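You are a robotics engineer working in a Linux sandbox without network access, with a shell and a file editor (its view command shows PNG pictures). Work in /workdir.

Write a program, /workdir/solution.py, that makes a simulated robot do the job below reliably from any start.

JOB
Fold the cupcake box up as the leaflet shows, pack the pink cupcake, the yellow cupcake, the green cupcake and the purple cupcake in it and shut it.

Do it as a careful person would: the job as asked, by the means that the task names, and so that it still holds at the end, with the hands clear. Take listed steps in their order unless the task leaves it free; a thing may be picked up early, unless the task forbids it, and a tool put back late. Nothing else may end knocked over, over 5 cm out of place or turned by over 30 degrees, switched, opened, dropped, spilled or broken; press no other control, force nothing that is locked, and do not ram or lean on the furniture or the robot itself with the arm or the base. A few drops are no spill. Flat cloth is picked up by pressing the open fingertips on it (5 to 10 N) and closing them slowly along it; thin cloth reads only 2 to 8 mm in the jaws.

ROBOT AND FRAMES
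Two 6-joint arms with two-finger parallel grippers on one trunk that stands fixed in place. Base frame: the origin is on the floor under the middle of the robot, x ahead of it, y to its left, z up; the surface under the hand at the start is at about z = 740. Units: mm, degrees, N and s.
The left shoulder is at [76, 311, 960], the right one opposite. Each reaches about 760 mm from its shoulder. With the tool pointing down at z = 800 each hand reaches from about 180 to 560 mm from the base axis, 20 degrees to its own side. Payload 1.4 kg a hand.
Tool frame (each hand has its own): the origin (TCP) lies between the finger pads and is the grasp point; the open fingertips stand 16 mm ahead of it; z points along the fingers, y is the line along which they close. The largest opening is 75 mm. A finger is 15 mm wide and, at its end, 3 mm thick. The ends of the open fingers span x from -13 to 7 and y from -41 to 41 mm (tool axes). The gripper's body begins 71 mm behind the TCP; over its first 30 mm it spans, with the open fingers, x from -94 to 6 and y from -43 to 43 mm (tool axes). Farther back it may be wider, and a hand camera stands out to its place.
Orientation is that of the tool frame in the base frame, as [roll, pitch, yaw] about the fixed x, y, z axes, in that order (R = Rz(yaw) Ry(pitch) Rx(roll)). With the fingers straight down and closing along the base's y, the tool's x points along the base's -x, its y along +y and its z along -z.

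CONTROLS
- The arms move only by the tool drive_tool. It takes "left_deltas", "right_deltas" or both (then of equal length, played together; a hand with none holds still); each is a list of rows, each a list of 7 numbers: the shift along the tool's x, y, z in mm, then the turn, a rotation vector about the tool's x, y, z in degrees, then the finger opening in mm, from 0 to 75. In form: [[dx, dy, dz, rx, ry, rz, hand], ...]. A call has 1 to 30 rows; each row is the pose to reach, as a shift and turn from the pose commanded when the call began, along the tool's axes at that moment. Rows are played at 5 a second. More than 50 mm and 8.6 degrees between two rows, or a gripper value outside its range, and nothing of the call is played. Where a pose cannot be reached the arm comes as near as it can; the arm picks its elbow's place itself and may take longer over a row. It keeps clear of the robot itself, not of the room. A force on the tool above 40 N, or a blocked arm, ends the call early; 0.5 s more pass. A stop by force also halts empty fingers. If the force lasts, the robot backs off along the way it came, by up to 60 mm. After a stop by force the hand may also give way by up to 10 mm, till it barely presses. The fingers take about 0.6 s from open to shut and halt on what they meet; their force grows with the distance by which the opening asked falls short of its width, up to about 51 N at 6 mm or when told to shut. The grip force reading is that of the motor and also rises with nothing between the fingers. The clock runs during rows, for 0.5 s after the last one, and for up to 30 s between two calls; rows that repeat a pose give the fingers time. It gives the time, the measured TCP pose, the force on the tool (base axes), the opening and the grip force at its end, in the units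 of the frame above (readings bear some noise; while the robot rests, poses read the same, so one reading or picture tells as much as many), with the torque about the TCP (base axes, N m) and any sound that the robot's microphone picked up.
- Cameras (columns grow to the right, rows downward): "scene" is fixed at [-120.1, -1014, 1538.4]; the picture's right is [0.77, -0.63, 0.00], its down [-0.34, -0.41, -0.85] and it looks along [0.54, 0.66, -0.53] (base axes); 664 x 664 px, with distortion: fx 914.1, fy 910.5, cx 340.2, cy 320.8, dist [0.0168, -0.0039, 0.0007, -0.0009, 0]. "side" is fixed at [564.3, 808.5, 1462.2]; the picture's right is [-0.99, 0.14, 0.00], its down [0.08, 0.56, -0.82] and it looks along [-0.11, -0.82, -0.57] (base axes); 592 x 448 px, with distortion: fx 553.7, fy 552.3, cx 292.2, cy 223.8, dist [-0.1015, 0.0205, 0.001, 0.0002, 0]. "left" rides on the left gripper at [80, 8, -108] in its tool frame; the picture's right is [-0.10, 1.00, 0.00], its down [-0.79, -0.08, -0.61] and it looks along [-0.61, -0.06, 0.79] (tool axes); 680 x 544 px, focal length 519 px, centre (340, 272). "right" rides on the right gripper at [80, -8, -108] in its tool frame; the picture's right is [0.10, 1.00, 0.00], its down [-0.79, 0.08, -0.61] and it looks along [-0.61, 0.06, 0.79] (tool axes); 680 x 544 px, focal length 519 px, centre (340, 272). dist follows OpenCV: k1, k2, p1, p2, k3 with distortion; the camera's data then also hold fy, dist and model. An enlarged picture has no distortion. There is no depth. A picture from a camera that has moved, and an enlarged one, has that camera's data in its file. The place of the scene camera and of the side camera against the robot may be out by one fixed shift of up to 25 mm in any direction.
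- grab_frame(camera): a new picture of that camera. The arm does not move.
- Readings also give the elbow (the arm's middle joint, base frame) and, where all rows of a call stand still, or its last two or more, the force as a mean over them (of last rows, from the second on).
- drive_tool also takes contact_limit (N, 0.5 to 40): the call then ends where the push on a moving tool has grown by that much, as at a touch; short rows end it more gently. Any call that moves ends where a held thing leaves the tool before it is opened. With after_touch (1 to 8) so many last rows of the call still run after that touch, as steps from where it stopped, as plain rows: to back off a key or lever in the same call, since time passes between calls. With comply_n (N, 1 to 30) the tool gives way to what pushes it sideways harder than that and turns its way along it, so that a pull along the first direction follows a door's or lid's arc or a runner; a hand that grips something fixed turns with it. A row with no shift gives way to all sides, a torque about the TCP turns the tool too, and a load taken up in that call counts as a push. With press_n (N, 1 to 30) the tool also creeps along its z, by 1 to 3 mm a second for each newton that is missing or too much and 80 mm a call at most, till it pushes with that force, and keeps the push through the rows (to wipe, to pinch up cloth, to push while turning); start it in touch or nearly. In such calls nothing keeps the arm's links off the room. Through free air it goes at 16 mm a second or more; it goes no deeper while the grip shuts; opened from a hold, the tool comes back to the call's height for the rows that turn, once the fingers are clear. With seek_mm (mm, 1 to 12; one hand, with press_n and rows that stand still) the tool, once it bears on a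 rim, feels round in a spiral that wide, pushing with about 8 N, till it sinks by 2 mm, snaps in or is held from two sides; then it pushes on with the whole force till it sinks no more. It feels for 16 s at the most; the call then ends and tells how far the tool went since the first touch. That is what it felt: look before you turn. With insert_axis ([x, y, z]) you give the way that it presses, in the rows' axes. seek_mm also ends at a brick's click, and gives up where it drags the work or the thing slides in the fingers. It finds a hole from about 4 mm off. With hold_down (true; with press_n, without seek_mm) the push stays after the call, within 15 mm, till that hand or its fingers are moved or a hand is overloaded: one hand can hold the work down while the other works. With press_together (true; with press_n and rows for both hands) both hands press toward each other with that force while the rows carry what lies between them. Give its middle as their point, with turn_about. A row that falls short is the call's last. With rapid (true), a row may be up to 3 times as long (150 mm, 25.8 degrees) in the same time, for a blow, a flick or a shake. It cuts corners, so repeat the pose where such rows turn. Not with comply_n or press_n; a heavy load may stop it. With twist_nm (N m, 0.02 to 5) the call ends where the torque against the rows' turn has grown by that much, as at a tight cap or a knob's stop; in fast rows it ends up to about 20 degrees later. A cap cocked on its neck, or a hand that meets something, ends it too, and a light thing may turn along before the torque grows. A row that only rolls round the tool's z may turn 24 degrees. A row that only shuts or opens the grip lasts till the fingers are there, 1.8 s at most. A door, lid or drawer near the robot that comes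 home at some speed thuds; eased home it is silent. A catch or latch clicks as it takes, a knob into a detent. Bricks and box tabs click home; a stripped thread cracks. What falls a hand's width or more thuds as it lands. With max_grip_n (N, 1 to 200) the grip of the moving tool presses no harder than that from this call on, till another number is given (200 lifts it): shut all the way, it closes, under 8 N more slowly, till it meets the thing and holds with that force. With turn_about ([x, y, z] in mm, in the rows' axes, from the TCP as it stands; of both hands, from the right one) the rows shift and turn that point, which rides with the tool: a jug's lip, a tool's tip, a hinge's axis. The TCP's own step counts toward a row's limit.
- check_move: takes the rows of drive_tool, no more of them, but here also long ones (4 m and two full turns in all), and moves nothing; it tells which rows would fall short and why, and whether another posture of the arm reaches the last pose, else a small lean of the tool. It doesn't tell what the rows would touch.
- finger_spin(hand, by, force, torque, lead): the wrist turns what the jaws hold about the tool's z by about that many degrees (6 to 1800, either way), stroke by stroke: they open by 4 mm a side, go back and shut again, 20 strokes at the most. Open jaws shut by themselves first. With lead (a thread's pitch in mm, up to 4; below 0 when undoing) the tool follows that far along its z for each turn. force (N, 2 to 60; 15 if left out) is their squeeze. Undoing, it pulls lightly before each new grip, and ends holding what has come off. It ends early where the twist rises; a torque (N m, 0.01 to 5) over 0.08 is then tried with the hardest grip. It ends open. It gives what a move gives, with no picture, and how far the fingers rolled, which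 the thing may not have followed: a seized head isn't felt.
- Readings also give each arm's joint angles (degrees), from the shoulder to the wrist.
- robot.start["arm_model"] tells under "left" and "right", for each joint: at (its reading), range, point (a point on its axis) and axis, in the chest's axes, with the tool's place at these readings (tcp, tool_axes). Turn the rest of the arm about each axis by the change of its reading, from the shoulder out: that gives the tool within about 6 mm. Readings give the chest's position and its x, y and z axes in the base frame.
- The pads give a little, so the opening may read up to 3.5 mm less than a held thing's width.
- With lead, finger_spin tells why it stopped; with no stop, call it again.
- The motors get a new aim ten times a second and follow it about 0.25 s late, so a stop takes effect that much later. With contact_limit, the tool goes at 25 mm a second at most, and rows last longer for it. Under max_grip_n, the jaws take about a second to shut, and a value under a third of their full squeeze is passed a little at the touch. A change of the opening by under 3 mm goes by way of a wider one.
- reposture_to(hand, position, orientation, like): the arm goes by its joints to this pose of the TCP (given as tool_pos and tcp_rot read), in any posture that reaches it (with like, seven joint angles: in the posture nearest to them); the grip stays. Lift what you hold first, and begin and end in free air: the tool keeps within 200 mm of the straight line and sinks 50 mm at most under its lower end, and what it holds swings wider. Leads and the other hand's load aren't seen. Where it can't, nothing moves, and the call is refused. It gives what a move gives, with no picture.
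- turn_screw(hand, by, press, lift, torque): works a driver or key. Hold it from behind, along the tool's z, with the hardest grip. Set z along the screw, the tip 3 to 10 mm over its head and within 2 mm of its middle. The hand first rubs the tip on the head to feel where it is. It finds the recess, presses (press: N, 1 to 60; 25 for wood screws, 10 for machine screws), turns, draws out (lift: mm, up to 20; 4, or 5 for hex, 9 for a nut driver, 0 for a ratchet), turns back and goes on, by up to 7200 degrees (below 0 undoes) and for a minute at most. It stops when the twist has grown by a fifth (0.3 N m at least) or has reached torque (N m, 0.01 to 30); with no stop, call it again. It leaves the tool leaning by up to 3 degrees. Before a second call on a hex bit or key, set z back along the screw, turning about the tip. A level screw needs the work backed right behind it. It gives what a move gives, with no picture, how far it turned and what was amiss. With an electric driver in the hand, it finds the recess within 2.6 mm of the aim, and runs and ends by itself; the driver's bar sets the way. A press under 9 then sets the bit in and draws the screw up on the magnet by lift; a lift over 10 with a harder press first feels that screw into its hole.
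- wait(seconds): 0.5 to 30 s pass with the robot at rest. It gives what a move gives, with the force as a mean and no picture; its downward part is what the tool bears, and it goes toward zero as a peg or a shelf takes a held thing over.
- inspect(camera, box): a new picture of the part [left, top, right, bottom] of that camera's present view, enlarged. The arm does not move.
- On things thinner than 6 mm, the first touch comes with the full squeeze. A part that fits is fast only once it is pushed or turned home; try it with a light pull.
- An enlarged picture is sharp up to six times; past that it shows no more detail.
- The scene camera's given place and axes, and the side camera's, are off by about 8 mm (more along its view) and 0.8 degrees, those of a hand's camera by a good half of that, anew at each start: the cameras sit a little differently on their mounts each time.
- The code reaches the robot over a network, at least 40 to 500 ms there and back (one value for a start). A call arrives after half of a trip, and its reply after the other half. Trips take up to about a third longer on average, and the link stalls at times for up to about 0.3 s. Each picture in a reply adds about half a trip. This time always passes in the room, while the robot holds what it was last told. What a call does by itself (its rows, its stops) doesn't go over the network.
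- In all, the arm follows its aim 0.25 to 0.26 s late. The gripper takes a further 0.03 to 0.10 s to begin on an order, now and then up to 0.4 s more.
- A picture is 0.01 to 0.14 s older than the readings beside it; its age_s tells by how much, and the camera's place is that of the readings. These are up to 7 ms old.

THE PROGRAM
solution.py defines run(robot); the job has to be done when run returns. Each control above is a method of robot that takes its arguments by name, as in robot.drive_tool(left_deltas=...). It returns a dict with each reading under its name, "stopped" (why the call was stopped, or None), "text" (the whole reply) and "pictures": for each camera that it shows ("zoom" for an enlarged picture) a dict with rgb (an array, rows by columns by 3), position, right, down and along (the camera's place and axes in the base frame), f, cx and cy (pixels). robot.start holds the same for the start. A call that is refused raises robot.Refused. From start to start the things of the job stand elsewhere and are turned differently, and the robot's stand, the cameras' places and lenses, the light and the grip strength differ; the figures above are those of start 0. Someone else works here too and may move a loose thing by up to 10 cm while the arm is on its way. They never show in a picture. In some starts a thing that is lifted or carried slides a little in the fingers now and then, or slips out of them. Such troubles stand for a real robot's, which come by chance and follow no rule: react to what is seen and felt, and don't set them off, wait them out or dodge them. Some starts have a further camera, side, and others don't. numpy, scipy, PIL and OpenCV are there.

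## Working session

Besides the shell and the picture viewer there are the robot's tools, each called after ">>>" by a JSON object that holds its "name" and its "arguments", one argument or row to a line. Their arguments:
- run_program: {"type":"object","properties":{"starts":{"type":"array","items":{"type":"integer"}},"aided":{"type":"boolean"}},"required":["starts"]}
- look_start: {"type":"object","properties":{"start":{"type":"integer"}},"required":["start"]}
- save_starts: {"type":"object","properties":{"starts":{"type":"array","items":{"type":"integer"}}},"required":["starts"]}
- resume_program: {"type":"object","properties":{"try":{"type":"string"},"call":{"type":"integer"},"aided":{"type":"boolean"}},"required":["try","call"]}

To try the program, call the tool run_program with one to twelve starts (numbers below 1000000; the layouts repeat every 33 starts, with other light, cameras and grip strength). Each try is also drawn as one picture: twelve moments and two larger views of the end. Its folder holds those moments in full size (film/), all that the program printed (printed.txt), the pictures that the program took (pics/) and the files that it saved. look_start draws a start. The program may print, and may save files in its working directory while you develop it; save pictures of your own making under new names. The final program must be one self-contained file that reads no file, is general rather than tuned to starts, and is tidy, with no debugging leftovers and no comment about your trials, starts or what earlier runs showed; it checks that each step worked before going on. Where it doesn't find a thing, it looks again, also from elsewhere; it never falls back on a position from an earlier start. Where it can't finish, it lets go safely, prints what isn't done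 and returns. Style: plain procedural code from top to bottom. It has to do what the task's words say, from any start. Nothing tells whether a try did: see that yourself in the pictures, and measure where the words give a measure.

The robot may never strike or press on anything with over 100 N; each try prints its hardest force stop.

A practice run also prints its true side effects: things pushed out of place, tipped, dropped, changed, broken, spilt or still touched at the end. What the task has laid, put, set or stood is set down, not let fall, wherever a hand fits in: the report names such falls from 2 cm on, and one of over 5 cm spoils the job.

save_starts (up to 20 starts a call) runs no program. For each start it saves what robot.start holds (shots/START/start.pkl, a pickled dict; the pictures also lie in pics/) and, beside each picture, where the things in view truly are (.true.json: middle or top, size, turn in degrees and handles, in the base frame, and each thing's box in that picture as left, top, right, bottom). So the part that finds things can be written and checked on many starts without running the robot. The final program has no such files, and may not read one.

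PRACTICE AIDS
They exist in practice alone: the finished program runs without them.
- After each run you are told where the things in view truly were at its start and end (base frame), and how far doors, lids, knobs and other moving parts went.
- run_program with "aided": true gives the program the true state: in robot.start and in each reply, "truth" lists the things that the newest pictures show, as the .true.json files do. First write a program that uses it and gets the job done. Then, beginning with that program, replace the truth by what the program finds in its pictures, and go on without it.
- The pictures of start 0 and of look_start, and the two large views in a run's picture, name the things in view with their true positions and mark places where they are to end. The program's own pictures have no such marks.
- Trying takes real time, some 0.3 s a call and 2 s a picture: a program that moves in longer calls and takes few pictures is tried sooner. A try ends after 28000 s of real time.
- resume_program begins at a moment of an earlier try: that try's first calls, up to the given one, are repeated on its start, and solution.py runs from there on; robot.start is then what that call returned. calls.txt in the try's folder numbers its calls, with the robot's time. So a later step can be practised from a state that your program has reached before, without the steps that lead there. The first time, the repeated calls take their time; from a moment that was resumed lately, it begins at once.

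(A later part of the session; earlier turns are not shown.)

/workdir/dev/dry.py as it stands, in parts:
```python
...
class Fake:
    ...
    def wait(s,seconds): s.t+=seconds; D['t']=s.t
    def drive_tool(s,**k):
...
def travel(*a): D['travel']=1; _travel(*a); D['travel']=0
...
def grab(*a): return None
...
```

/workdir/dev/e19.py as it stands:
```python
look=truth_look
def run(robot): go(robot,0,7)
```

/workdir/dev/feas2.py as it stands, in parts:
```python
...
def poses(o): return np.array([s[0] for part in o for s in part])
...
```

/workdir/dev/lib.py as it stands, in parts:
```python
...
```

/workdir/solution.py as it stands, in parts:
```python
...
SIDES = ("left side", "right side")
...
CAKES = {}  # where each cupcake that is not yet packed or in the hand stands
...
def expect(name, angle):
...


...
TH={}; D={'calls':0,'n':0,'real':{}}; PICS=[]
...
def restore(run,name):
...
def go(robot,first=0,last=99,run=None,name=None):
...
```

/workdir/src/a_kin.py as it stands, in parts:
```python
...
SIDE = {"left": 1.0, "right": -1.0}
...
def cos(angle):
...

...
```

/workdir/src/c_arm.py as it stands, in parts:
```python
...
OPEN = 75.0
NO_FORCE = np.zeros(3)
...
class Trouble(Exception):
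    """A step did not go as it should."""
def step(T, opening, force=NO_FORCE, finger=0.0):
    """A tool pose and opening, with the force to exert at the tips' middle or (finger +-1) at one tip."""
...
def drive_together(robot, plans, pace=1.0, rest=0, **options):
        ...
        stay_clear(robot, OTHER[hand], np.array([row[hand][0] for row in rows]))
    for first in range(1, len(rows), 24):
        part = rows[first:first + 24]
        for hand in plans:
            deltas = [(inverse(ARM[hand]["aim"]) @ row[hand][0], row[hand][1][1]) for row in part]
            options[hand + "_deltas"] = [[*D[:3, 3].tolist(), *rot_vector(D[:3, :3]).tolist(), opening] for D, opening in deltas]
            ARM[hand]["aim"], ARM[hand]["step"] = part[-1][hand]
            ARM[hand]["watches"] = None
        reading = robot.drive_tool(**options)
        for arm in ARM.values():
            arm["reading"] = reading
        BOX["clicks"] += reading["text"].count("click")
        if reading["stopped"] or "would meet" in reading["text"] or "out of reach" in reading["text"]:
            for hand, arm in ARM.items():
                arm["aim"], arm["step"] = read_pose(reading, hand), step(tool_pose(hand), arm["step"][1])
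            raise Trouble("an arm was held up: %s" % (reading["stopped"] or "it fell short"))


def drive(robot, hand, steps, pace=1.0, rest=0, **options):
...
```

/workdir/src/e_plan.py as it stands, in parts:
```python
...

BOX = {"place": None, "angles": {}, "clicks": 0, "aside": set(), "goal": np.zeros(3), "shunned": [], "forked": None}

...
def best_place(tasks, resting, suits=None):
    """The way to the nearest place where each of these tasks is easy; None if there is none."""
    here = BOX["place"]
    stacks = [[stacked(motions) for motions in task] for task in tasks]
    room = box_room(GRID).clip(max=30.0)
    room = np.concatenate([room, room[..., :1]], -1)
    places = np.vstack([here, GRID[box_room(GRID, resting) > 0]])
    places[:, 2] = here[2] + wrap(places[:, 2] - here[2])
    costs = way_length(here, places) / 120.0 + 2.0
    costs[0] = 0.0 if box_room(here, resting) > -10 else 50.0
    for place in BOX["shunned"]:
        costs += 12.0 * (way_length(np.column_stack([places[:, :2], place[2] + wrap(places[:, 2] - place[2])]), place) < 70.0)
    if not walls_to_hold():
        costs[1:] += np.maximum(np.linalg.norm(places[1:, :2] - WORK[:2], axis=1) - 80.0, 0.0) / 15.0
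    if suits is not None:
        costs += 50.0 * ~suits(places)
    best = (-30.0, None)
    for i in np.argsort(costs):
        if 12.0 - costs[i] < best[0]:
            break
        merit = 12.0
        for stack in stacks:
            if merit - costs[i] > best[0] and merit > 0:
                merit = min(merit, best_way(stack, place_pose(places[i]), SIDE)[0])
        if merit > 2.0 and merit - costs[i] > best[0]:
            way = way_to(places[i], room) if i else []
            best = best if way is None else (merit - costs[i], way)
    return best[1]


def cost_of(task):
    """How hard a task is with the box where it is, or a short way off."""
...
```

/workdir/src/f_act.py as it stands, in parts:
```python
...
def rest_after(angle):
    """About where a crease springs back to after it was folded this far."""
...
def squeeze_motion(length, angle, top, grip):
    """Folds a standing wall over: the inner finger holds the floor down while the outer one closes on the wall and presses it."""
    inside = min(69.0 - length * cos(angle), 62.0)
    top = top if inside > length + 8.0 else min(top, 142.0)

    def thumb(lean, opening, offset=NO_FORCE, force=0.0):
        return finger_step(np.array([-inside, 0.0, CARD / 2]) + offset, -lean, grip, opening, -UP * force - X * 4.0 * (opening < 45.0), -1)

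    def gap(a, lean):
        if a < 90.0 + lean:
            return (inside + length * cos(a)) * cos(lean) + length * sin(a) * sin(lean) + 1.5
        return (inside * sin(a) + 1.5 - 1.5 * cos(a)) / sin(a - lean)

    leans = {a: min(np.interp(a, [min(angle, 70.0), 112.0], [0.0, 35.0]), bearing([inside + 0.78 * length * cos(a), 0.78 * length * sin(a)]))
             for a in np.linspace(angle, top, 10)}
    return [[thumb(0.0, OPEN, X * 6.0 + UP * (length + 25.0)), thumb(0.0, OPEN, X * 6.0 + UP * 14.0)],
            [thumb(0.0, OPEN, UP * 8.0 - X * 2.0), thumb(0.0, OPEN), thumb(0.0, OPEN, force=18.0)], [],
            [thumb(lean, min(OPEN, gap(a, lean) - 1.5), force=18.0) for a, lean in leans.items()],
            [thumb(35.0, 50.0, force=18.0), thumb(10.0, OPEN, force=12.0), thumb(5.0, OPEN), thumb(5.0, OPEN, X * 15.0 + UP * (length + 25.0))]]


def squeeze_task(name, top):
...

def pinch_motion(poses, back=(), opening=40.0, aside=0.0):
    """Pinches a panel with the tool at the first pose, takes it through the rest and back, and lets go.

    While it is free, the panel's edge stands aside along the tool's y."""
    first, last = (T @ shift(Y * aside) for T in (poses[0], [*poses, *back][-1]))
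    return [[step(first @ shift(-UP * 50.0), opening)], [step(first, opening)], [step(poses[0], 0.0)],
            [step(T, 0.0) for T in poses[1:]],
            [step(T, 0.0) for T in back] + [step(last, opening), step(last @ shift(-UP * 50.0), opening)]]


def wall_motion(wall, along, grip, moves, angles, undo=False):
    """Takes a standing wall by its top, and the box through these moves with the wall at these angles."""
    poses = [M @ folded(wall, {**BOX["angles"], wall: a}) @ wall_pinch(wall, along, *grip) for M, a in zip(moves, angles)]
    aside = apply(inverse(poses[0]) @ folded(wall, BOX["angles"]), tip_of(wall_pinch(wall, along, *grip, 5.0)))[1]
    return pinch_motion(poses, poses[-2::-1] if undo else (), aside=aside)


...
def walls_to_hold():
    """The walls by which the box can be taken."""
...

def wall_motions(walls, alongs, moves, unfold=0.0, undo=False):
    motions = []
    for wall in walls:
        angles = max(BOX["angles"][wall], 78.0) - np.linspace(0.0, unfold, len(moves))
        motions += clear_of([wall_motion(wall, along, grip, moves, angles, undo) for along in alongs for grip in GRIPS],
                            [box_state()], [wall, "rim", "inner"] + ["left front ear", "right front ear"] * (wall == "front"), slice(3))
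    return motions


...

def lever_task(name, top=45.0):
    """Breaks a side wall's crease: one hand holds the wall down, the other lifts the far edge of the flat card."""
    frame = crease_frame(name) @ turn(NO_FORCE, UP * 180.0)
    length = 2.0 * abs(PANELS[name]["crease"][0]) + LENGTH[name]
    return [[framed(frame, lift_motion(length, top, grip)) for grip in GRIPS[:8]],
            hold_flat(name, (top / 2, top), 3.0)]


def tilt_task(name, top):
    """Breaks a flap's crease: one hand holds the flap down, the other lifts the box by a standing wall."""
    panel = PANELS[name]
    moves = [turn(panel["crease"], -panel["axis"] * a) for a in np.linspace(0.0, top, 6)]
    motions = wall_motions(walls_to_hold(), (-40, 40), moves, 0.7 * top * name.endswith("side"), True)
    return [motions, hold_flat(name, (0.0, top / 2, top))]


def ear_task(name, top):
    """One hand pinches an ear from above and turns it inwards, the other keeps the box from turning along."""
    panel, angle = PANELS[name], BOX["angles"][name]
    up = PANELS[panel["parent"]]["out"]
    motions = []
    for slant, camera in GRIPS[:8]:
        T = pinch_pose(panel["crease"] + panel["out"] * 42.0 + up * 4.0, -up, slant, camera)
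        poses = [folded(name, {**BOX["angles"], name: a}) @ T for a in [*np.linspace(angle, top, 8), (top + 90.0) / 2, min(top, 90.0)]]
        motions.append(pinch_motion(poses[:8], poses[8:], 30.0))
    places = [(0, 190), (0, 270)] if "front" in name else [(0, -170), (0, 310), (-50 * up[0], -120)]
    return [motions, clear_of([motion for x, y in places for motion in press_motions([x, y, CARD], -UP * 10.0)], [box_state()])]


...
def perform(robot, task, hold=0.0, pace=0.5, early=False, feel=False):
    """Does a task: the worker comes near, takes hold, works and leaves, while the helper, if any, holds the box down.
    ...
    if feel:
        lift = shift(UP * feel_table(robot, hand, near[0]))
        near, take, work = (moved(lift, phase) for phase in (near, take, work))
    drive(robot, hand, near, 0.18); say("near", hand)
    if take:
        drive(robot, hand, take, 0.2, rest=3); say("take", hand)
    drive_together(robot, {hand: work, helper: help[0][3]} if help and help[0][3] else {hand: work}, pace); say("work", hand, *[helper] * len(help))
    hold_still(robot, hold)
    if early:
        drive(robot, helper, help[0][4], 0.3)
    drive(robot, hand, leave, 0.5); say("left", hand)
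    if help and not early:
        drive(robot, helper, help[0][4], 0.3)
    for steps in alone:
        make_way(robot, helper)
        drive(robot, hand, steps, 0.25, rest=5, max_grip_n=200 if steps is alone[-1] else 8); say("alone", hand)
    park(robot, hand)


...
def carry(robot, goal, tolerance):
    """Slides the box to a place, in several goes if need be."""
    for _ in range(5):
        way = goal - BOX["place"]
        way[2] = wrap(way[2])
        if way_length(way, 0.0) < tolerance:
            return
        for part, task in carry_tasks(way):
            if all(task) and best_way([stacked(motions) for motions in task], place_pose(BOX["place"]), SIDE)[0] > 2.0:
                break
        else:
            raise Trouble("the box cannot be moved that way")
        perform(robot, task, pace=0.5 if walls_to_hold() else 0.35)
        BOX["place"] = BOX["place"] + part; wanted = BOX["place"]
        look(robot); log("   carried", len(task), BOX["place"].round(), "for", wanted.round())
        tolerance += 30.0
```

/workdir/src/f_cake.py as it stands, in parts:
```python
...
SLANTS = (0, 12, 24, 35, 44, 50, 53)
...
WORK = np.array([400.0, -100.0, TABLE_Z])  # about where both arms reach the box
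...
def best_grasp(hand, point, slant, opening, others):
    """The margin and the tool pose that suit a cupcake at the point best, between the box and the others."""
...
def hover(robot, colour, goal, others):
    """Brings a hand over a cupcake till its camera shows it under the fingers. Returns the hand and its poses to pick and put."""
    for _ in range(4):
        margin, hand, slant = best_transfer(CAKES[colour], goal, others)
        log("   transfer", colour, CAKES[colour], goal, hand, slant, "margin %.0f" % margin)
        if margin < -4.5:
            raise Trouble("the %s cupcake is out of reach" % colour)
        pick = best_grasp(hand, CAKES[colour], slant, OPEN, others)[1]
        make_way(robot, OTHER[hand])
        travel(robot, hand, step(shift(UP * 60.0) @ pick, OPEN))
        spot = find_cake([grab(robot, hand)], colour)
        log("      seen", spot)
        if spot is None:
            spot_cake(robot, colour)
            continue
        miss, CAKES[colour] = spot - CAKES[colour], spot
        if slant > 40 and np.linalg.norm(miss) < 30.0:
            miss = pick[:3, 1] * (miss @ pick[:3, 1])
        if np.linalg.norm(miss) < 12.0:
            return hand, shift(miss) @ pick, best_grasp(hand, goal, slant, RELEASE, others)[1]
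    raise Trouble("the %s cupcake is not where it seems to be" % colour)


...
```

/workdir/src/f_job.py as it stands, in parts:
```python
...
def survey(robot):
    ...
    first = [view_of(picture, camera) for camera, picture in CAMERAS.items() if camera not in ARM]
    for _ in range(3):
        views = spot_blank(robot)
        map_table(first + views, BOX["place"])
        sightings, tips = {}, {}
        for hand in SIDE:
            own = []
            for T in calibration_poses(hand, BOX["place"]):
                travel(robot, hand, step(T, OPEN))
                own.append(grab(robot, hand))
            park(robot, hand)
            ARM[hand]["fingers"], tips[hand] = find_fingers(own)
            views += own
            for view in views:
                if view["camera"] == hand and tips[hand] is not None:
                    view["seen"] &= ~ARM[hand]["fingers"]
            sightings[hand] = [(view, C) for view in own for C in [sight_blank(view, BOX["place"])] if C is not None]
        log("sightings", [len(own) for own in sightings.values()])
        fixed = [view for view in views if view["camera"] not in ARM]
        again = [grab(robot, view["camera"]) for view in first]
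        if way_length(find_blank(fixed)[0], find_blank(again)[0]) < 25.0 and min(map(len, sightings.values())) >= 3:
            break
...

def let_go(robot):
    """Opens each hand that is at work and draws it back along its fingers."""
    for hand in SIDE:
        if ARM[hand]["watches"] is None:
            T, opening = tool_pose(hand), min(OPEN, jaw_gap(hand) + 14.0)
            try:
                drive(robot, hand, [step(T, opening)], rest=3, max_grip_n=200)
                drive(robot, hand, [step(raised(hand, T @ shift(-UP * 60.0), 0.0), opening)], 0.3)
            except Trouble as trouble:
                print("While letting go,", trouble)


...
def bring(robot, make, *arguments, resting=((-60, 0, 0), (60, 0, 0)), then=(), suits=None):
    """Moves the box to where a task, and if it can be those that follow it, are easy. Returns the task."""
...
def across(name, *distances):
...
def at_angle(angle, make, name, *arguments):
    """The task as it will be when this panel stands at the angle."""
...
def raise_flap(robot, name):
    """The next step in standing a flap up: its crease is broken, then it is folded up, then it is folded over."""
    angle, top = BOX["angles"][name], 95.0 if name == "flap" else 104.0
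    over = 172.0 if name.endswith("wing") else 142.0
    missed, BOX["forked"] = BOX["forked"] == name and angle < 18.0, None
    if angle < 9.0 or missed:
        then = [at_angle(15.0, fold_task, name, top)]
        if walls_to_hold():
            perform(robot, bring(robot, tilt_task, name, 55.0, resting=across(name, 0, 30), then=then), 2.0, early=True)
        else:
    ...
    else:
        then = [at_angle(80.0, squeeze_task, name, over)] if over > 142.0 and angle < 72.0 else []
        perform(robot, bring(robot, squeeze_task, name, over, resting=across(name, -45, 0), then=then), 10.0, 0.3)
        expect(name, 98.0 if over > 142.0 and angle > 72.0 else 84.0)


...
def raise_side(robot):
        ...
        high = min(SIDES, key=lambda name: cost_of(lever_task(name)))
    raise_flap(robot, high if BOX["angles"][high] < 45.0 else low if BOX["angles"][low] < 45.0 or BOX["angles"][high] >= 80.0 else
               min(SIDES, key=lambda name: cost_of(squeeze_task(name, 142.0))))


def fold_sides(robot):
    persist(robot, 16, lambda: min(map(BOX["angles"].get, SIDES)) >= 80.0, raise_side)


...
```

```bash
cd /workdir && python - <<'EOF'
import re
def sub(path, old, new, count=1):
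    s=open(path).read(); assert old in s, (path, old); open(path,'w').write(s.replace(old,new,count))
A='src/f_act.py'
sub(A,'''    top = top if inside > length + 8.0 else min(top, 142.0)
''','''    top = min(top, 125.0 + math.degrees(math.asin(min(1.0, (inside - 8.0) * cos(35.0) / length))))
''')
sub(A,'''for a, lean in leans.items()],
            [thumb(35.0, 50.0, force=18.0)''','''for a, lean in leans.items()],
            [thumb(35.0, 50.0, force=18.0)''')
sub(A,'''def pinch_motion(poses, back=(), opening=40.0, aside=0.0):
    """Pinches a panel with the tool at the first pose, takes it through the rest and back, and lets go.
''','''def pinch_motion(poses, back=(), opening=40.0, aside=0.0, force=NO_FORCE):
    """Pinches a panel with the tool at the first pose, takes it through the rest (with a force) and back, and lets go.
''')
sub(A,'''[step(T, 0.0) for T in poses[1:]],
''','''[step(T, 0.0, force * i / (len(poses) - 1)) for i, T in enumerate(poses)][1:],
''')
sub(A,'''def wall_motion(wall, along, grip, moves, angles, undo=False):''','''def wall_motion(wall, along, grip, moves, angles, undo, force):''')
sub(A,'''poses[-2::-1] if undo else (), aside=aside)''','''poses[::-1] if undo else (), aside=aside, force=force)''')
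sub(A,'''def wall_motions(walls, alongs, moves, unfold=0.0, undo=False):''','''def wall_motions(walls, alongs, moves, unfold=0.0, undo=False, force=NO_FORCE):''')
sub(A,'''moves, angles, undo) for along''','''moves, angles, undo, force) for along''')
sub(A,'''    motions = wall_motions(walls_to_hold(), (-40, 40), moves, 0.7 * top * name.endswith("side"), True)
''','''    side = name in SIDES
    motions = wall_motions(walls_to_hold(), (-40, 40), moves, 0.7 * top * side, True, moves[-1][:3, :3] @ panel["out"] * 5.0 * side)
''')
sub(A,'''def lever_task(name, top=45.0):''','''def lever_task(name, top=54.0):''')
sub(A,'''    if early:
        drive(robot, helper, help[0][4], 0.3)
''','''    if early:
        drive(robot, hand, leave[:1], rest=2)
        drive(robot, helper, help[0][4], 0.3)
''')
sub(A,'''        motions.append(pinch_motion(poses[:8], poses[8:], 30.0))''','''        motions.append(pinch_motion(poses[:8], poses[8:], 30.0, force=-up * 1.0))''')
sub(A,'''    for _ in range(5):
        way = goal - BOX["place"]''','''    for goes in range(5):
        way = goal - BOX["place"]''')
sub(A,'''        else:
            raise Trouble("the box cannot be moved that way")
''','''        else:
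            if goes:
                return
            raise Trouble("the box cannot be moved that way")
''')
P='src/e_plan.py'
sub(P,'''        costs[1:] += np.maximum(np.linalg.norm(places[1:, :2] - WORK[:2], axis=1) - 80.0, 0.0) / 15.0
''','''        costs[1:] += np.maximum(np.linalg.norm(places[1:, :2] - WORK[:2], axis=1) - 80.0, 0.0) / 15.0
        costs += np.maximum(np.abs(places[:, 2] - here[2]) - 8.0, 0.0) ** 0.5
''')
sub(P,'''"forked": None}''','''"forked": None, "over": {}}''')
J='src/f_job.py'
sub(J,'''    over = 172.0 if name.endswith("wing") else 142.0
''','')
sub(J,'''        then = [at_angle(80.0, squeeze_task, name, over)] if over > 142.0 and angle < 72.0 else []
        perform(robot, bring(robot, squeeze_task, name, over, resting=across(name, -45, 0), then=then), 10.0, 0.3)
        expect(name, 98.0 if over > 142.0 and angle > 72.0 else 84.0)
''','''        over = min(172.0, BOX["over"][name] + (92.0 - angle) / 0.7) if name in BOX["over"] else 155.0 if name in SIDES else 172.0
        task, BOX["over"][name] = bring(robot, squeeze_task, name, over, resting=across(name, -45, 0)), over
        perform(robot, task, 10.0, 0.3)
        expect(name, rest_after(over) + 4.0)
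''')
sub(J,'''BOX["angles"][high] >= 80.0 else
               min(SIDES, key=lambda name: cost_of(squeeze_task(name, 142.0))))''','''BOX["angles"][high] >= UPRIGHT else
               min(SIDES, key=lambda name: cost_of(squeeze_task(name, 155.0))))''')
sub(J,'''>= 80.0, raise_side)''','''>= UPRIGHT, raise_side)''')
sub(J,'''def let_go(robot):''','''UPRIGHT = 87.5  # a side wall that leans out more holds its ears too high for the front wall to roll over them


def let_go(robot):''')
C='src/c_arm.py'
sub(C,'''        reading = robot.drive_tool(**options)
''','''        try:
            reading = robot.drive_tool(**options)
        except robot.Refused as refusal:
            reading = {**robot.wait(seconds=0.5), "stopped": str(refusal)}
''')
sub('src/f_cake.py','if margin < -4.5:','if margin < -11.0:')
sub(J,'''                travel(robot, hand, step(T, OPEN))
                own.append(grab(robot, hand))
''','''                try:
                    travel(robot, hand, step(T, OPEN))
                except Trouble as trouble:
                    print("While looking round,", trouble)
                own.append(grab(robot, hand))
''')
EOF
cat > dev/t8.py <<'EOF'
import sys; sys.path.insert(0,'/workdir'); sys.path.insert(0,'/workdir/dev')
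import os; os.chdir('/tmp')
from solution import *
import solution as S
for run in ('082_start16','082_start5'):
    restore(run,'0'); BOX.setdefault('over',{})
    print(run,{c:CAKES[c].round() for c in CAKES},{c:TH[c+' cupcake']['centre'] for c in CAKES})
    for c in CAKES:
        others=[s for o,s in CAKES.items() if o!=c]
        print(c,[[int(round(best_grasp(h,CAKES[c],s,OPEN,others)[0])) for s in SLANTS] for h in SIDE])
EOF
./mk.sh dev/e19.py && python dev/t8.py; sed -n 1,141p src/a_kin.py | grep -n -A32 "^def joint_angles"; cat dry.sh; cat dev/dry.py
```

```text
082_start16 {'pink': array([667., 137., 740.]), 'yellow': array([351.,  36., 740.]), 'green': array([546.,  81., 740.]), 'purple': array([693.,  -6., 740.])} {'pink': [680.0, 144.0, 761.0], 'yellow': [366.0, 39.0, 761.0], 'green': [558.0, 85.0, 761.0], 'purple': [708.0, 2.0, 761.0]}
pink [[-6, -6, -6, 4, 16, 8, -1], [-6, -6, -6, -6, -6, -6, -6]]
yellow [[16, 16, 16, 16, 16, 11, 3], [16, 16, 16, 16, 16, 12, 5]]
green [[4, 0, 16, 16, 16, 9, 0], [-6, -6, -6, 9, 16, 11, 3]]
purple [[-6, -6, -6, -6, -6, -6, -2], [-6, -6, -6, -6, -6, 2, -3]]
082_start5 {'pink': array([345.,  32., 740.]), 'yellow': array([553., 181., 740.]), 'green': array([507.,  44., 740.]), 'purple': array([686., -54., 740.])} {'pink': [360.0, 31.0, 761.0], 'yellow': [566.0, 182.0, 761.0], 'green': [521.0, 47.0, 761.0], 'purple': [704.0, -49.0, 761.0]}
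pink [[16, 16, 16, 16, 16, 12, 3], [16, 16, 16, 16, 16, 13, 5]]
yellow [[12, 12, 16, 16, 16, 10, 2], [-6, -6, -6, -6, -6, 7, 5]]
green [[10, 8, 16, 16, 16, 11, 2], [-6, -6, 11, 16, 16, 13, 5]]
purple [[-6, -6, -6, -6, -6, -6, -6], [-6, -6, -6, -6, 4, 13, 4]]
100:def joint_angles(hand, T):
101-    """Joint angles (elbow up) for a tool pose or an array of them; the elbow is straight where out of reach."""
102-    s = SIDE[hand]
103-    x, z = T[..., :3, 0], T[..., :3, 2]
104-    w = T[..., :3, 3] - 166.2 * z - 44.2 * x - shoulder(hand)
105-    azimuth = np.arctan2(w[..., 1], w[..., 0])
106-    radial = np.stack([np.cos(azimuth), np.sin(azimuth), 0 * azimuth], -1)
107-    pitch = np.arctan2((z * radial).sum(-1), z[..., 2]) % (2 * np.pi)
108-    r = np.hypot(w[..., 0], w[..., 1]) - 20.0 - 74.0 * np.sin(pitch)
109-    h = w[..., 2] - 74.0 * np.cos(pitch)
110-    elbow = np.arccos(np.clip((r * r + h * h - 264.0 ** 2 - 252.2 ** 2) / (2 * 264.0 * 252.2), -1, 1))
111-    lean = np.arctan2(r, h) - np.arctan2(252.2 * np.sin(elbow), 264.0 + 252.2 * np.cos(elbow))
112-    elbow = elbow + np.radians(13.75)
113-    swing = np.arcsin(np.clip((z * np.cross(UP, radial)).sum(-1), -1, 1))
114-    x0 = np.cos(pitch)[..., None] * radial - np.sin(pitch)[..., None] * UP
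115-    roll = np.arctan2((x * np.cross(z, x0)).sum(-1), (x * x0).sum(-1))
116-    return np.degrees(np.stack([-s * azimuth, lean, elbow, pitch - lean - elbow, s * swing + np.pi / 2, -s * roll], -1))
117-
118-
119-def chain(hand, q):
120-    """The tool pose for joint angles (or an array of them), with a point on each joint's axis and the axes."""
121-    s = SIDE[hand]
122-    q = np.moveaxis(np.radians(q), -1, 0)[..., None]
123-    radial = X * np.cos(q[0]) - s * Y * np.sin(q[0])
124-    lateral = Y * np.cos(q[0]) + s * X * np.sin(q[0])
125-
126-    def leaning(angle):
127-        return radial * np.sin(angle) + UP * np.cos(angle)
128-
129-    pitch, swing, roll = q[1] + q[2] + q[3], s * (q[4] - np.pi / 2), -s * q[5]
130-    root = shoulder(hand) + 20.0 * radial
131-    elbow = root + 264.0 * leaning(q[1])
132-    wrist = elbow + 252.2 * leaning(q[1] + q[2] - np.radians(13.75))
#!/bin/bash
cd /workdir; export OMP_NUM_THREADS=1 OPENBLAS_NUM_THREADS=1
(python dev/dry.py "[$1]" & python dev/dry.py "[$2]"; wait) | grep -v Trying | sort -n
for s in $(echo $1,$2 | tr ',' ' '); do echo "--$s carries $(grep -c carried dev/dry/$s.txt) $(grep -h 'TROUBLE\|FAILED\|!!' dev/dry/$s.txt | tr -s ' ' | tr '\n' ';' | cut -c1-300)"; done
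exec(open('/workdir/dev/lib.py').read())
import time as _time
def say(*a): pass
class Fake:
    def __init__(s,st): s.start=st; s.t=0; s.T={h:read_pose(st,h) for h in SIDE}; s.o={h:75 for h in SIDE}; s.worst={}
    def wait(s,seconds): s.t+=seconds; D['t']=s.t
    def drive_tool(s,**k):
        r={'stopped':None,'text':'click'}; n=0
        for h in SIDE:
            if h+'_deltas' in k:
                rows=np.array(k[h+'_deltas']); n=len(rows); Ts=np.array([s.T[h]@pose(rot(x[3:6]),x[:3]) for x in rows]); s.T[h]=Ts[-1]; s.o[h]=rows[-1,6]
                q=joints_at(h,Ts); b=arm_balls(h,q); o=arm_balls(OTHER[h],joints_at(OTHER[h],s.T[OTHER[h]]))
                vals={'gap':arms_gap(b,o)-30,'joint':joint_margin(h,q).min()+2}
                if D.get('travel'):
                    vals['room']=room_around(b).min()
                    Bi=inverse(place_pose(BOX['place'])); vals['box']=clearance([[[step(Bi@T,s.o[h]) for T in Ts]]],[box_state()]).min()-3
                for key,v in vals.items():
                    if v<0: log('      !!',key,'%.0f'%v,h,'travel' if D.get('travel') else '')
            r[h+'_tool_pos']=s.T[h][:3,3]; r[h+'_tcp_rot']=Rotation.from_matrix(s.T[h][:3,:3]).as_euler('xyz',degrees=True); r[h+'_opening']=max(s.o[h],41)
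        s.t+=n*.2+.8; D['t']=s.t; return r
_travel=travel
def travel(*a): D['travel']=1; _travel(*a); D['travel']=0
def look(robot):
    for h in SIDE: park(robot,h)
_find=find_cake
def grab(*a): return None
def find_cake(v,c): return CAKES[c]
for s in eval(sys.argv[1]):
    LOG=open(f'/workdir/dev/dry/{s}.txt','w')
    def log(*a): print(*a,file=LOG,flush=True)
    r,truth=start(s); b=truth['cupcake box']; BOX.clear(); BOX.update(place=np.array([*b['centre'][:2],b['yaw']]),angles=dict.fromkeys(CREASES,0.),clicks=0,aside=set(),goal=np.zeros(3),shunned=[],forked=None); CAKES.clear()
    for c in FROSTING: CAKES[c]=np.r_[truth[c+' cupcake']['centre'][:2],740]
    views=[]
    for s2 in (s,s+33):
        r2,_=start(s2)
        for c in ('scene','side'):
            v=view_of(r2.start['pictures'][c],c); S=sight_blank(v,BOX['place'])
            if S is not None: v['C']=place_pose(BOX['place'])@S; views.append(v)
    r,truth=start(s); map_table(views,BOX['place']); pickle.dump(MAP,open(f'/workdir/dev/dry/map{s}.pkl','wb'))
    robot=Fake(r.start); t0=time.time(); last=None
    try:
        for last,f in STAGES[1:]: f(robot); log('STAGE',last,'t%.0f'%robot.t)
    except Trouble as e: log('FAILED',e)
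    print(s,len(views),'views',last,'sim %.0f'%robot.t,'cpu %.0f'%(time.time()-t0),flush=True)
```

```bash
cd /workdir && cut -c1-170 runs/082_start16/log.txt | sed -n 1,60p; grep -n -A8 purple runs/082_start5/log.txt | cut -c1-170 | sed -n 4,20p
```

```text
blank [ 328. -200.  -56.] 0.72
sightings [6, 6]
side True
scene True
place [ 322.9 -205.6  -57.4] true [ 340. -202.  -57.] {'pi': [1.0, -1.0], 'ye': [1.0, 1.0], 'gr': [4.0, 1.0], 'pu': [1.0, -2.0]}
left [ 0.2  0.2  0.6  2.3 -1.  -1.5] [ 7.2  7.2 -2.8]
right [-0.1  0.5  0.4  4.3  2.1 -1.2] [14.2 -7.9 -6. ]
MARK 0 call 39 t78 {'drive_tool': (19, 43), 'grab_frame': (18, 25), 'inspect': (2, 4)} cpu 21
aside pink [666.7 137.  740. ] [560. 280. 740.]
   transfer pink [666.7 137.  740. ] [560. 280. 740.] left 44 margin 12
      seen [667.  136.8 740. ]
at t100 l [-105.  475.   25.] e [0. 1. 5.] F [ 1.  1. -0.] w75 box(340,-202,741,-57 t0) pi(680,144,761 t0) ye(366,39,761 t0) gr(558,85,761 t0) pu(708,2,761 t0) 
grip t104 l [-107.  473.   18.] e [-1. -1. -1.] F [ 1.  1. -1.] w41 
over t106 l [-107.  473.   21.] e [-1. -1. -6.] F [-0. -1.  0.] w41 
over t110 l [-283.  461.   23.] e [-0. -1. -4.] F [-0. -1.  0.] w41 pi(571,281,767 t1) 
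down t113 l [-286.  460.   16.] e [-3. -3. -3.] F [ 0.  0. -2.] w41 pi(569,282,762 t1) 
look n3 c54 t120 
aside green [546.4  81.2 740. ] [560. 200. 740.]
   transfer green [546.4  81.2 740. ] [560. 200. 740.] left 24 margin 12
      seen [544.   83.9 740. ]
at t129 l [-123.  343.   13.] e [1. 1. 4.] F [-0.  0. -1.] w75 
grip t134 l [-124.  343.   10.] e [-0.  1.  0.] F [-1.  0. -1.] w42 
over t135 l [-128.  340.   19.] e [-4. -2. -9.] F [-0.  0.  1.] w42 gr(556,88,769 t1) 
over t138 l [-213.  416.   27.] e [ 0. -2.  1.] F [ 1.  1. -1.] w42 gr(571,197,779 t0) 
down t141 l [-215.  416.    9.] e [-2. -2. -1.] F [-0. -0. -1.] w42 gr(570,199,762 t0) 
look n5 c69 t148 
aside yellow [351.5  36.1 740. ] [480. 220. 740.]
   transfer yellow [351.5  36.1 740. ] [480. 220. 740.] left 0 margin 12
      seen [352.5  39.2 740. ]
at t156 l [-189.  158.   11.] e [ 1. -2.  1.] F [ 0.  0. -0.] w75 
grip t161 l [-190.  159.    9.] e [-0. -1. -1.] F [-1. -0. -0.] w41 
over t162 l [-193.  158.   24.] e [-3. -1. -4.] F [ 1. -0.  1.] w41 ye(365,41,776 t1) 
over t167 l [-275.  364.   26.] e [ 0. -1.  0.] F [0. 0. 0.] w41 ye(492,220,779 t0) 
down t170 l [-278.  361.    9.] e [-2. -3. -1.] F [-0.  0. -2.] w41 ye(489,221,762 t1) 
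look n7 c84 t177 
aside purple [693.   -5.9 740. ] [560. 120. 740.]
   transfer purple [693.   -5.9 740. ] [560. 120. 740.] right 50 margin 2
      seen [733.8  12.2 740. ]
   transfer purple [733.8  12.2 740. ] [560. 120. 740.] left 0 margin -6
TROUBLE the purple cupcake is out of reach
state t186 l [-422.  210.  298.] e [-1.  1.  1.] F [ 0.  1. -0.] w75 r [ 33. 415.  74.] e [ 2. -3. -5.] F [1. 4. 0.] w75 
look n9 c94 t195 
aside purple [733.8  12.2 740. ] [640. 200. 740.]
   transfer purple [733.8  12.2 740. ] [640. 200. 740.] left 0 margin -6
TROUBLE the purple cupcake is out of reach
state t195 l [-422.  210.  298.] e [-1.  1.  0.] F [-1. -0.  0.] w75 r [ 80. -99. 327.] e [-1.  1.  2.] F [0. 0. 0.] w75 
look n10 c98 t195 
aside purple [733.8  12.2 740. ] [640. 200. 740.]
   transfer purple [733.8  12.2 740. ] [640. 200. 740.] left 0 margin -6
TROUBLE the purple cupcake is out of reach
state t195 l [-422.  210.  298.] e [-1.  1.  0.] F [-1. -0.  0.] w75 r [ 80. -99. 327.] e [-1.  1.  2.] F [0. 0. 0.] w75 
look n11 c102 t195 
aside purple [733.8  12.2 740. ] [640. 200. 740.]
   transfer purple [733.8  12.2 740. ] [640. 200. 740.] left 0 margin -6
TROUBLE the purple cupcake is out of reach
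state t195 l [-422.  210.  298.] e [-1.  1.  0.] F [-1. -0.  0.] w75 r [ 80. -99. 327.] e [-1.  1.  2.] F [0. 0. 0.] w75 
look n12 c106 t195 
FAILED make room it did not work in 4 tries
end t195 l [-422.  210.  298.] e [-1.  1.  0.] F [-1. -0.  0.] w75 r [ 80. -99. 327.] e [-1.  1.  2.] F [0. 0. 0.] w75 
MARK end call 106 t195 {'drive_tool': (54, 98), 'grab_frame': (36, 40), 'inspect': (16, 16)} cpu 32
43-at t181 r [   5. -392.   23.] e [-2. -1.  4.] F [-0. -2. -1.] w75 
44-grip t186 r [   6. -392.   21.] e [-1. -1.  2.] F [ 0. -0. -1.] w41 
45-over t187 r [   6. -391.   22.] e [-1.  0. -6.] F [ 0. -0.  0.] w41 
46-over t190 r [ 216. -371.   23.] e [-2.  1. -4.] F [-0.  2.  1.] w41 pu(579,120,762 t1) 
47-down t194 r [ 217. -370.   21.] e [-2.  2.  2.] F [ 0.  0. -3.] w41 
48-look n9 c101 t202 
49-MARK 1 call 101 t202 {'drive_tool': (59, 103), 'grab_frame': (32, 33), 'inspect': (10, 11)} cpu 29
```

```bash
cd /workdir && sed -i 's/if margin < -11.0:/if margin < -5.5:/' src/f_cake.py && cat src/d_tab.py && cat dev/v1.py && python dev/v1.py runs/082_start16/other008.pkl; ls runs/082_start16 | head -30
```

```text
# ---------------------------------------------------------------- the table and the cupcakes on it

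MAP = {}  # for each cell, how far it is inside the table's edge, and how far from the things that stand about
MAP_POINTS = np.indices(MAP_SHAPE).transpose(1, 2, 0) * MAP_CELL + MAP_CORNER
CAKES = {}  # where each cupcake that is not yet packed or in the hand stands
CAKE = 22.0  # a cupcake is about a ball of this radius
FROSTING = {"pink": (0.38, 0.55), "yellow": (1.1, 0.15), "green": (0.08, -0.32), "purple": (-0.18, 0.28)}
FROSTING_HEIGHT = 35.0


def map_value(name, points):
    return sample(MAP[name], ((points[..., :2] - MAP_CORNER) / MAP_CELL)[..., ::-1], -50.0)


def best_span(coordinate, weights):
    """The interval of a coordinate over which the weights have the largest sum."""
    low = coordinate.min()
    total = np.r_[0.0, np.bincount(((coordinate - low) / MAP_CELL).astype(int), weights).cumsum()]
    end = (total - np.minimum.accumulate(total)).argmax()
    return low + MAP_CELL * np.array([total[:end + 1].argmin(), end])


def fit_table(evidence):
    """How far each cell lies inside the rectangle that holds the most evidence."""
    points, weights = MAP_POINTS[::2, ::2].reshape(-1, 2), evidence[::2, ::2].ravel() - 0.01
    best = (-np.inf, None, None)
    for angle in np.arange(-45.0, 45.0, 1.5):
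        axes = rot(UP * angle)[:2, :2]
        coordinates = (points @ axes).T
        inside, spans = [np.abs(c - np.median(c[weights > 0])) < 150.0 for c in coordinates], [None, None]
        for i in (0, 1, 0, 1):
            spans[i] = best_span(coordinates[i], weights * inside[1 - i])
            inside[i] = (coordinates[i] >= spans[i][0]) & (coordinates[i] < spans[i][1])
        best = max(best, (weights[inside[0] & inside[1]].sum(), axes, np.array(spans)), key=lambda fit: fit[0])
    coordinates = MAP_POINTS @ best[1]
    return np.minimum(coordinates - best[2][:, 0], best[2][:, 1] - coordinates).min(-1)


def map_table(views, place):
    """Finds the table's edges, and the things that stand on it: where no view shows the bare table."""
    blank = np.zeros(MAP_SHAPE, np.uint8)
    for panel in PANELS.values():
        cells = (apply(place_pose(place), panel["outline"])[:, :2] - MAP_CORNER) / MAP_CELL
        cv2.fillPoly(blank, [np.round(cells[:, ::-1]).astype(np.int32)], 1)
    around = ndimage.distance_transform_edt(blank == 0) * MAP_CELL
    bare, floor, lit = np.zeros((3, *MAP_SHAPE))
    for view in views:
        warm, red = view["colour"][..., 0], view["colour"][..., 1]
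        grey = (np.abs(warm) < 0.17) & (np.abs(red) < 0.1)
        near = (from_above(view, grey & (view["value"] > 65)) > 0.99) & (around > 20.0) & (around < 130.0)
        if near.sum() > 300:
            brightness = view["value"] / np.median(from_above(view, view["value"])[near])
            bare += from_above(view, grey & (brightness > 0.68) & (brightness < 1.22))
            floor += from_above(view, (warm > 0.4) & (red < 0.36 * warm) & (red > -0.1) & (brightness > 0.3))
            lit += from_above(view, (brightness > 1.22) | (np.abs(warm) > 0.25) & (brightness > 0.4))
    MAP["table"] = fit_table(np.where(around < 10.0, 0.3, np.clip(bare - 3.0 * floor, -2.0, 1.0)) * np.exp(-around / 250.0))
    things = (lit > 0.5) & (bare < 0.5) & (MAP["table"] > 25.0) & (around > 25.0)
    for cake in CAKES.values():
        things &= np.linalg.norm(MAP_POINTS - cake[:2], axis=-1) > 60.0
    labels, count = ndimage.label(ndimage.binary_opening(ndimage.binary_closing(things), iterations=2))
    tall = np.zeros(MAP_SHAPE, np.uint8)
    for i in range(count):
        cells = np.argwhere(labels == i + 1)[:, ::-1].astype(np.int32)
        if len(cells) * MAP_CELL ** 2 > 1200.0:
            cv2.fillConvexPoly(tall, cv2.convexHull(cells), 1)
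    tall[0, 0] = 1
    MAP["tall"] = ndimage.distance_transform_edt(tall == 0) * MAP_CELL


def frosting(view, colour):
    """How much each pixel looks like this frosting."""
    miss = (view["colour"] - FROSTING[colour]) / (0.45 * np.linalg.norm(FROSTING[colour]))
    if colour == "yellow":
        warm, red = view["colour"][..., 0], view["colour"][..., 1]
        return (warm > 0.8) & (red < 0.2 * warm) & (red > 0.0) & (view["value"] > 60)
    return ((miss ** 2).sum(-1) < 1.0) & (view["value"] > 45)


def find_cake(views, colour):
    """Where a cupcake stands, or None if these views do not show it."""
    evidence = sum(from_above(view, frosting(view, colour), FROSTING_HEIGHT) for view in views) * (MAP["table"] > 0)
    score = ndimage.gaussian_filter(evidence, 3.0) - ndimage.gaussian_filter(evidence, 9.0)
    cell = np.unravel_index(score.argmax(), MAP_SHAPE)
    if score[cell] < 0.22:
        return None
    weights = evidence * (np.linalg.norm(MAP_POINTS - MAP_POINTS[cell], axis=-1) < 32.0)
    return np.r_[(MAP_POINTS * weights[..., None]).sum((0, 1)) / weights.sum(), TABLE_Z]
exec(open('/workdir/dev/lib.py').read())
d=pickle.load(open(sys.argv[1],'rb'))
ims=[cv2.imdecode(p['rgb'],1)[...,::-1] for c,p,_ in d['pics']]
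print([(c,i.shape) for (c,p,_),i in zip(d['pics'],ims)])
save('pics/v.png',ims,2)
[('right', (544, 680, 3))]
calls.txt
ck_0.pkl
ck_end.pkl
film
film.png
log.txt
look003.pkl
look005.pkl
look007.pkl
look009.pkl
look010.pkl
look011.pkl
look012.pkl
other002.pkl
other004.pkl
other006.pkl
other008.pkl
pics
printed.txt
solution.py
survey001.pkl
```

```bash
cd /workdir && cat src/d_see.py
```

```text
# ---------------------------------------------------------------- pictures

CARD_COLOUR = np.array([0.47, 0.18])  # log(R/B) and log(R/G), against the grey table
CAST = {}
FIXED = {}  # what takes each fixed camera from its given pose to its true one


PLATE = np.array([[x, y, z] for x in (-60.0, 172.0) for y in (-415.0, 415.0) for z in (840.0, 905.0)])


def robot_mask(view, camera):
    """Where the robot's own plate, mast and arms hide the table."""
    mask = np.zeros(view["value"].shape, np.uint8)
    balls = [(np.array([-25.0, 0.0, z]), 40.0) for z in range(900, 1700, 25)]
    for hand in SIDE.keys() - {camera}:
        T = tool_pose(hand)
        q = joints_at(hand, T)
        links = np.vstack([shoulder(hand) - UP * 50.0, chain(hand, q)[1][1:5]])
        balls += [*zip(arm_balls(hand, q), RADII + 12.0), *((point, 34.0) for point in apply(T, [[x, y, z] for y in (-42, 42) for x, z in ((-5, -10), (-50, -60))]))]
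        balls += [(a + (b - a) * t, 50.0) for a, b in zip(links, links[1:]) for t in np.linspace(0.0, 1.0, 10)]
    for point, radius in balls:
        depth = apply(inverse(view["C"]), point)[2]
        if depth > 2.0 * radius:
            cv2.circle(mask, np.round(project(view, point)).astype(int).tolist(), int(radius * view["K"][0, 0] / depth), 1, -1)
    if apply(inverse(view["C"]), PLATE)[:, 2].min() > 50.0:
        cv2.fillConvexPoly(mask, cv2.convexHull(np.round(project(view, PLATE)).astype(np.int32)), 1)
    return mask > 0


def true_camera(camera, given):
    if camera in ARM:
        return corrected(camera, given @ inverse(ARM[camera]["given mount"])) @ ARM[camera]["mount"]
    return FIXED.get(camera, np.eye(4)) @ given


def lens_of(picture):
    return np.array([[picture["f"], 0, picture["cx"] - 0.5], [0, picture.get("fy", picture["f"]), picture["cy"] - 0.5], [0, 0, 1.0]])


def view_of(picture, camera):
    """A picture without distortion, with its colours measured against grey, and its camera's true pose."""
    K, rgb, given = lens_of(picture), picture["rgb"], camera_pose(picture)
    if picture.get("dist") is not None:
        rgb = cv2.undistort(rgb, K, np.asarray(picture["dist"], float))
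    rgb = cv2.GaussianBlur(rgb.astype(np.float32), (0, 0), 0.8) + 2.0
    view = {"camera": camera, "K": K, "given": given, "C": true_camera(camera, given), "rgb": rgb, "value": rgb.mean(-1)}
    view["seen"] = ~robot_mask(view, camera)
    if camera in ARM and ARM[camera]["fingers"] is not None:
        view["seen"] &= ~ARM[camera]["fingers"]
    colour = np.log(rgb[..., :1] / rgb[..., [2, 1]])
    if camera not in CAST:
        middle = cv2.warpPerspective(np.ones((100, 150), np.uint8), table_homography(view, (300, -450), 4.0), rgb.shape[1::-1])
        grey = (np.abs(colour) < [0.27, 0.16]).all(-1) & (view["value"] > 75) & (view["value"] < 200)
        grey = grey & (middle > 0) if (grey & (middle > 0)).sum() > 1500 else grey
        CAST[camera] = np.median(colour[grey], axis=0) if grey.any() else np.zeros(2)
    view["colour"] = colour - CAST[camera].astype(np.float32)
    warm, red = view["colour"][..., 0], view["colour"][..., 1]
    view["card"] = (warm > 0.3) & (warm < 0.72) & (np.abs(red - 0.4 * warm) < 0.04) & (view["value"] > 35)
    return view


def grab(robot, camera):
    return view_of(robot.grab_frame(camera=camera)["pictures"][camera], camera)


def enlarge(robot, camera, points):
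    """An enlarged view of these points from a fixed camera; None if it does not see them."""
    picture = CAMERAS[camera]
    size = np.array(picture["rgb"].shape[1::-1])
    pixels = project({"K": lens_of(picture)}, points, true_camera(camera, camera_pose(picture)))
    low, high = np.clip(pixels.min(0), 0, size), np.clip(pixels.max(0), 0, size)
    if (high - low).min() < 20:
        return None
    return view_of(robot.inspect(camera=camera, box=[int(edge) for edge in (*low, *high)])["pictures"]["zoom"], camera)


def project(view, points, C=None):
    local = apply(inverse(view["C"] if C is None else C), points) @ view["K"].T
    return local[..., :2] / np.maximum(local[..., 2:], 1.0)


def table_homography(view, corner, cell, height=0.0):
    """Takes a map's column (along y) and row (along x) to the picture's pixels."""
    to_world = np.array([[0, cell, corner[0]], [cell, 0, corner[1]], [0, 0, TABLE_Z + height], [0, 0, 1.0]])
    return view["K"] @ inverse(view["C"])[:3] @ to_world


MAP_CORNER, MAP_CELL, MAP_SHAPE = np.array([-100.0, -900.0]), 4.0, (325, 425)


def from_above(view, image, height=0.0):
    """An image of this view drawn on the map of the table; zero where the camera does not see."""
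    H = table_homography(view, MAP_CORNER, MAP_CELL, height)
    rows, columns = np.indices(MAP_SHAPE)
    ahead = H[2, 0] * columns + H[2, 1] * rows + H[2, 2] > 50.0
    return ahead * cv2.warpPerspective(image.astype(np.float32) * view["seen"], H, MAP_SHAPE[::-1],
                                       flags=cv2.INTER_LINEAR | cv2.WARP_INVERSE_MAP)


def sample(image, pixels, outside=0.0):
    return ndimage.map_coordinates(image, [pixels[..., 1], pixels[..., 0]], order=1, cval=outside, output=float)


def find_blank(views, near=None, radius=60.0, turns=range(-180, 180, 4)):
    """The place where the flat blank's outline best fits the card in these views, and how well (1 at most)."""
    evidence = sum(from_above(v, 2.0 * v["card"] - (v["value"] > 65), CARD) for v in views)
    evidence = np.clip(evidence, -1, 1).astype(np.float32)
    allowed = np.ones(MAP_SHAPE, bool)
    if near is not None:
        allowed = np.linalg.norm(np.indices(MAP_SHAPE).transpose(1, 2, 0) * MAP_CELL + MAP_CORNER - near[:2], axis=-1) < radius
    best = (-1.0, None)
    for angle in turns:
        shape = np.zeros((191, 191), np.uint8)
        for panel in PANELS.values():
            cells = (panel["outline"] @ rot(UP * angle).T)[:, 1::-1] / MAP_CELL + 95
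            cv2.fillPoly(shape, [np.round(cells * 16).astype(np.int32)], 1, shift=4)
        inner = shape - cv2.erode(shape, np.ones((13, 13), np.uint8)) * 0.7
        template = (inner - (cv2.dilate(shape, np.ones((11, 11), np.uint8)) - shape)).astype(np.float32)
        score = cv2.filter2D(evidence, -1, template, borderType=cv2.BORDER_CONSTANT) * allowed / np.abs(template).sum()
        cell = np.unravel_index(score.argmax(), MAP_SHAPE)
        if score[cell] > best[0]:
            best = (score[cell], np.array([*(MAP_CORNER + MAP_CELL * np.array(cell)), angle]))
    return best[1], best[0]


def panel_edges(panel, spacing=4.0):
    """Points along a flat panel's outline, and the way out at each."""
    points, normals = [], []
    for a, b in zip(panel["outline"], np.roll(panel["outline"], -1, 0)):
        length = np.linalg.norm(b - a)
        for along in np.arange(3.0, length - 2.5, spacing) if length > 9 else []:
            points.append(a + (b - a) * along / length)
            normals.append(np.cross(b - a, UP) / length)
    return np.array(points).reshape(-1, 3), np.array(normals).reshape(-1, 3)


EDGES = {name: panel_edges(panel) for name, panel in PANELS.items()}


def silhouette(view, place, angles):
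    mask = np.zeros(view["value"].shape, np.uint8)
    for name, panel in PANELS.items():
        corners = np.vstack([panel["outline"] + UP * CARD / 2, panel["outline"] - UP * CARD / 2])
        pixels = project(view, apply(place_pose(place) @ folded(name, angles), corners))
        cv2.fillConvexPoly(mask, cv2.convexHull(np.round(np.clip(pixels, -3000, 3000) * 16).astype(np.int32)), 1, shift=4)
    return mask


def outline_matches(view, place, angles, reach):
    """Points of the box's silhouette, each with the pixel, within reach, where card gives way to table."""
    mask = silhouette(view, place, angles)
    warmth = view["rgb"][..., 0] - view["rgb"][..., 2]
    span = np.arange(-reach - 3, reach + 3.1, 0.5)
    matches, expected = {}, 0
    for name, (points, normals) in EDGES.items():
        T = place_pose(place) @ folded(name, angles)
        pixels = project(view, apply(T, points))
        along = project(view, apply(T, points + np.cross(UP, normals))) - pixels
        across = along[:, ::-1] * [1, -1] / np.maximum(np.linalg.norm(along, axis=1, keepdims=True), 1e-6)
        across *= np.where(sample(mask, pixels + 7 * across) > sample(mask, pixels - 7 * across), -1, 1)[:, None]
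        outward = ((project(view, apply(T, points + UP)) - pixels) * across).sum(1)
        points = points + np.sign(outward)[:, None] * UP * CARD / 2
        pixels = project(view, apply(T, points))
        line = pixels[:, None] + span[None, :, None] * across[:, None]
        free = (sample(mask, pixels[:, None] + np.linspace(3, max(reach, 9), 4)[None, :, None] * across[:, None]).max(1) < 0.5)
        free &= sample(view["seen"], line[:, ::4]).min(1) > 0.99
        if not free.any():
            continue
        line, points, pixels, across = line[free], points[free], pixels[free], across[free]
        profile = sample(warmth, line)
        fall = (profile[:, :-4] - profile[:, 4:])[:, 4:-4]
        fall *= (sample(view["card"], line)[:, :-12] > 0.5) & (sample(view["colour"][..., 0], line)[:, 12:] < 0.25)
        peak = np.clip(fall.argmax(1), 1, fall.shape[1] - 2)
        before, top, after = (fall[np.arange(len(peak)), peak + i] for i in (-1, 0, 1))
        offset = span[6:-6][peak] + np.clip(0.25 * (before - after) / np.minimum(before - 2 * top + after, -1e-6), -0.25, 0.25)
        good = top > 7
        matches[name] = (points[good], (pixels + offset[:, None] * across)[good], across[good])
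        expected += free.sum()
    return matches, expected


def outline_errors(view, matches, place, angles, C):
    B = place_pose(place)
    return np.concatenate([np.zeros(0)] + [((project(view, apply(B @ folded(name, angles), points), C) - pixels) * across).sum(1)
                                           for name, (points, pixels, across) in matches.items()])


def fit_camera(view, place):
    """Moves the view's camera till the flat blank fits its picture. Returns the matches, or None if it does not fit."""
    for reach in (30, 18, 9, 5, 3):
        matches, expected = outline_matches(view, place, {}, reach)

        def errors(x):
            C = view["C"] @ pose(rot(x[:3]), x[3:])
            return np.r_[outline_errors(view, matches, place, {}, C), x[:3] * 0.5, x[3:] * 0.1]

        fit = least_squares(errors, np.zeros(6), loss="cauchy", f_scale=max(reach / 8, 0.6))
        view["C"] = view["C"] @ pose(rot(fit.x[:3]), fit.x[3:])
    close = (np.abs(fit.fun[:-6]) < 1.0).sum()
    return matches if close > max(70, 0.55 * expected) else None


def find_fingers(views):
    """The mask of a hand's own open fingers, dark in all its views, and the pixels of their tips."""
    relative = np.max([v["value"] / np.median(v["value"][:180]) for v in views], axis=0)
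    dark = ndimage.binary_opening(relative < 0.62, iterations=2)
    mask, tips = np.zeros(dark.shape, np.uint8), []
    for left, right in ((0, 340), (340, 680)):
        labels = ndimage.label(dark[110:420, left:right])[0]
        if not labels.any():
            return None, None
        rows, columns = np.nonzero(labels == np.bincount(labels.ravel())[1:].argmax() + 1)
        pixels = np.stack([columns + left, rows + 110], 1)
        cv2.fillConvexPoly(mask, cv2.convexHull(np.vstack([pixels, [[left * 2, 420]]]).astype(np.int32)), 1)
        tips.append([pixels[rows <= rows.min() + 3, 0].mean(), rows.min() + 109.5])
    mask[410:] = 1
    return ndimage.binary_dilation(mask, iterations=5), np.array(tips)


def calibrate(sightings, tips, place):
    """Fits each arm's joint offsets, base and camera mount, and the blank's place, to fitted views of the blank."""
    spread = np.array([2.0] * 6 + [0.4] * 3 + [3.5] * 3 + [0.5] * 3 + [8.0, 8.0, 4.0])

    def errors(x):
        out = [x[:36]]
        for hand, values in zip(SIDE, x[:36].reshape(2, 18) * spread):
            arm = ARM[hand]
            arm["offsets"] = values[:6]
            arm["mount"] = arm["given mount"] @ pose(rot(values[6:9]), values[9:12])
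            arm["base"] = shift(values[15:]) @ turn(shoulder(hand), values[12:15])
            for view, seen_from in sightings[hand]:
                T = place_pose(place + x[36:]) @ seen_from @ inverse(arm["mount"])
                model = corrected(hand, view["given"] @ inverse(arm["given mount"]))
                out += [(tip_of(T) - tip_of(model)) / 1.5, rot_vector(T[:3, :3] @ model[:3, :3].T) / 0.35]
            if tips[hand] is not None:
                pixels = project(sightings[hand][0][0], [[6.5, -39.0, 16.0], [6.5, 39.0, 16.0]], arm["mount"])
                out.append((pixels - tips[hand]).ravel() / 2.0)
        return np.concatenate(out)

    x = least_squares(errors, np.zeros(39), loss="soft_l1", f_scale=2.0, max_nfev=25).x
    errors(x)
    return place + x[36:]


def viewpoints(hand, target, distance):
    """Reachable tool poses whose camera sees the target above the fingers."""
    poses = []
    for angle in range(-180, 180, 20):
        for pitch in (-20, 0, 20):
            for roll in (-25, 0, 25):
                T = pose(rot(UP * angle) @ rot(X * roll) @ rot(Y * pitch) @ tool(NO_FORCE, -UP, X)[:3, :3], NO_FORCE)
                poses.append(shift(target - apply(T @ ARM[hand]["mount"], distance * unit([0.0, -0.27, 1.0]))) @ T)
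    poses = np.array(poses)
    return poses[reach_margin(hand, poses) > 8.0]
```

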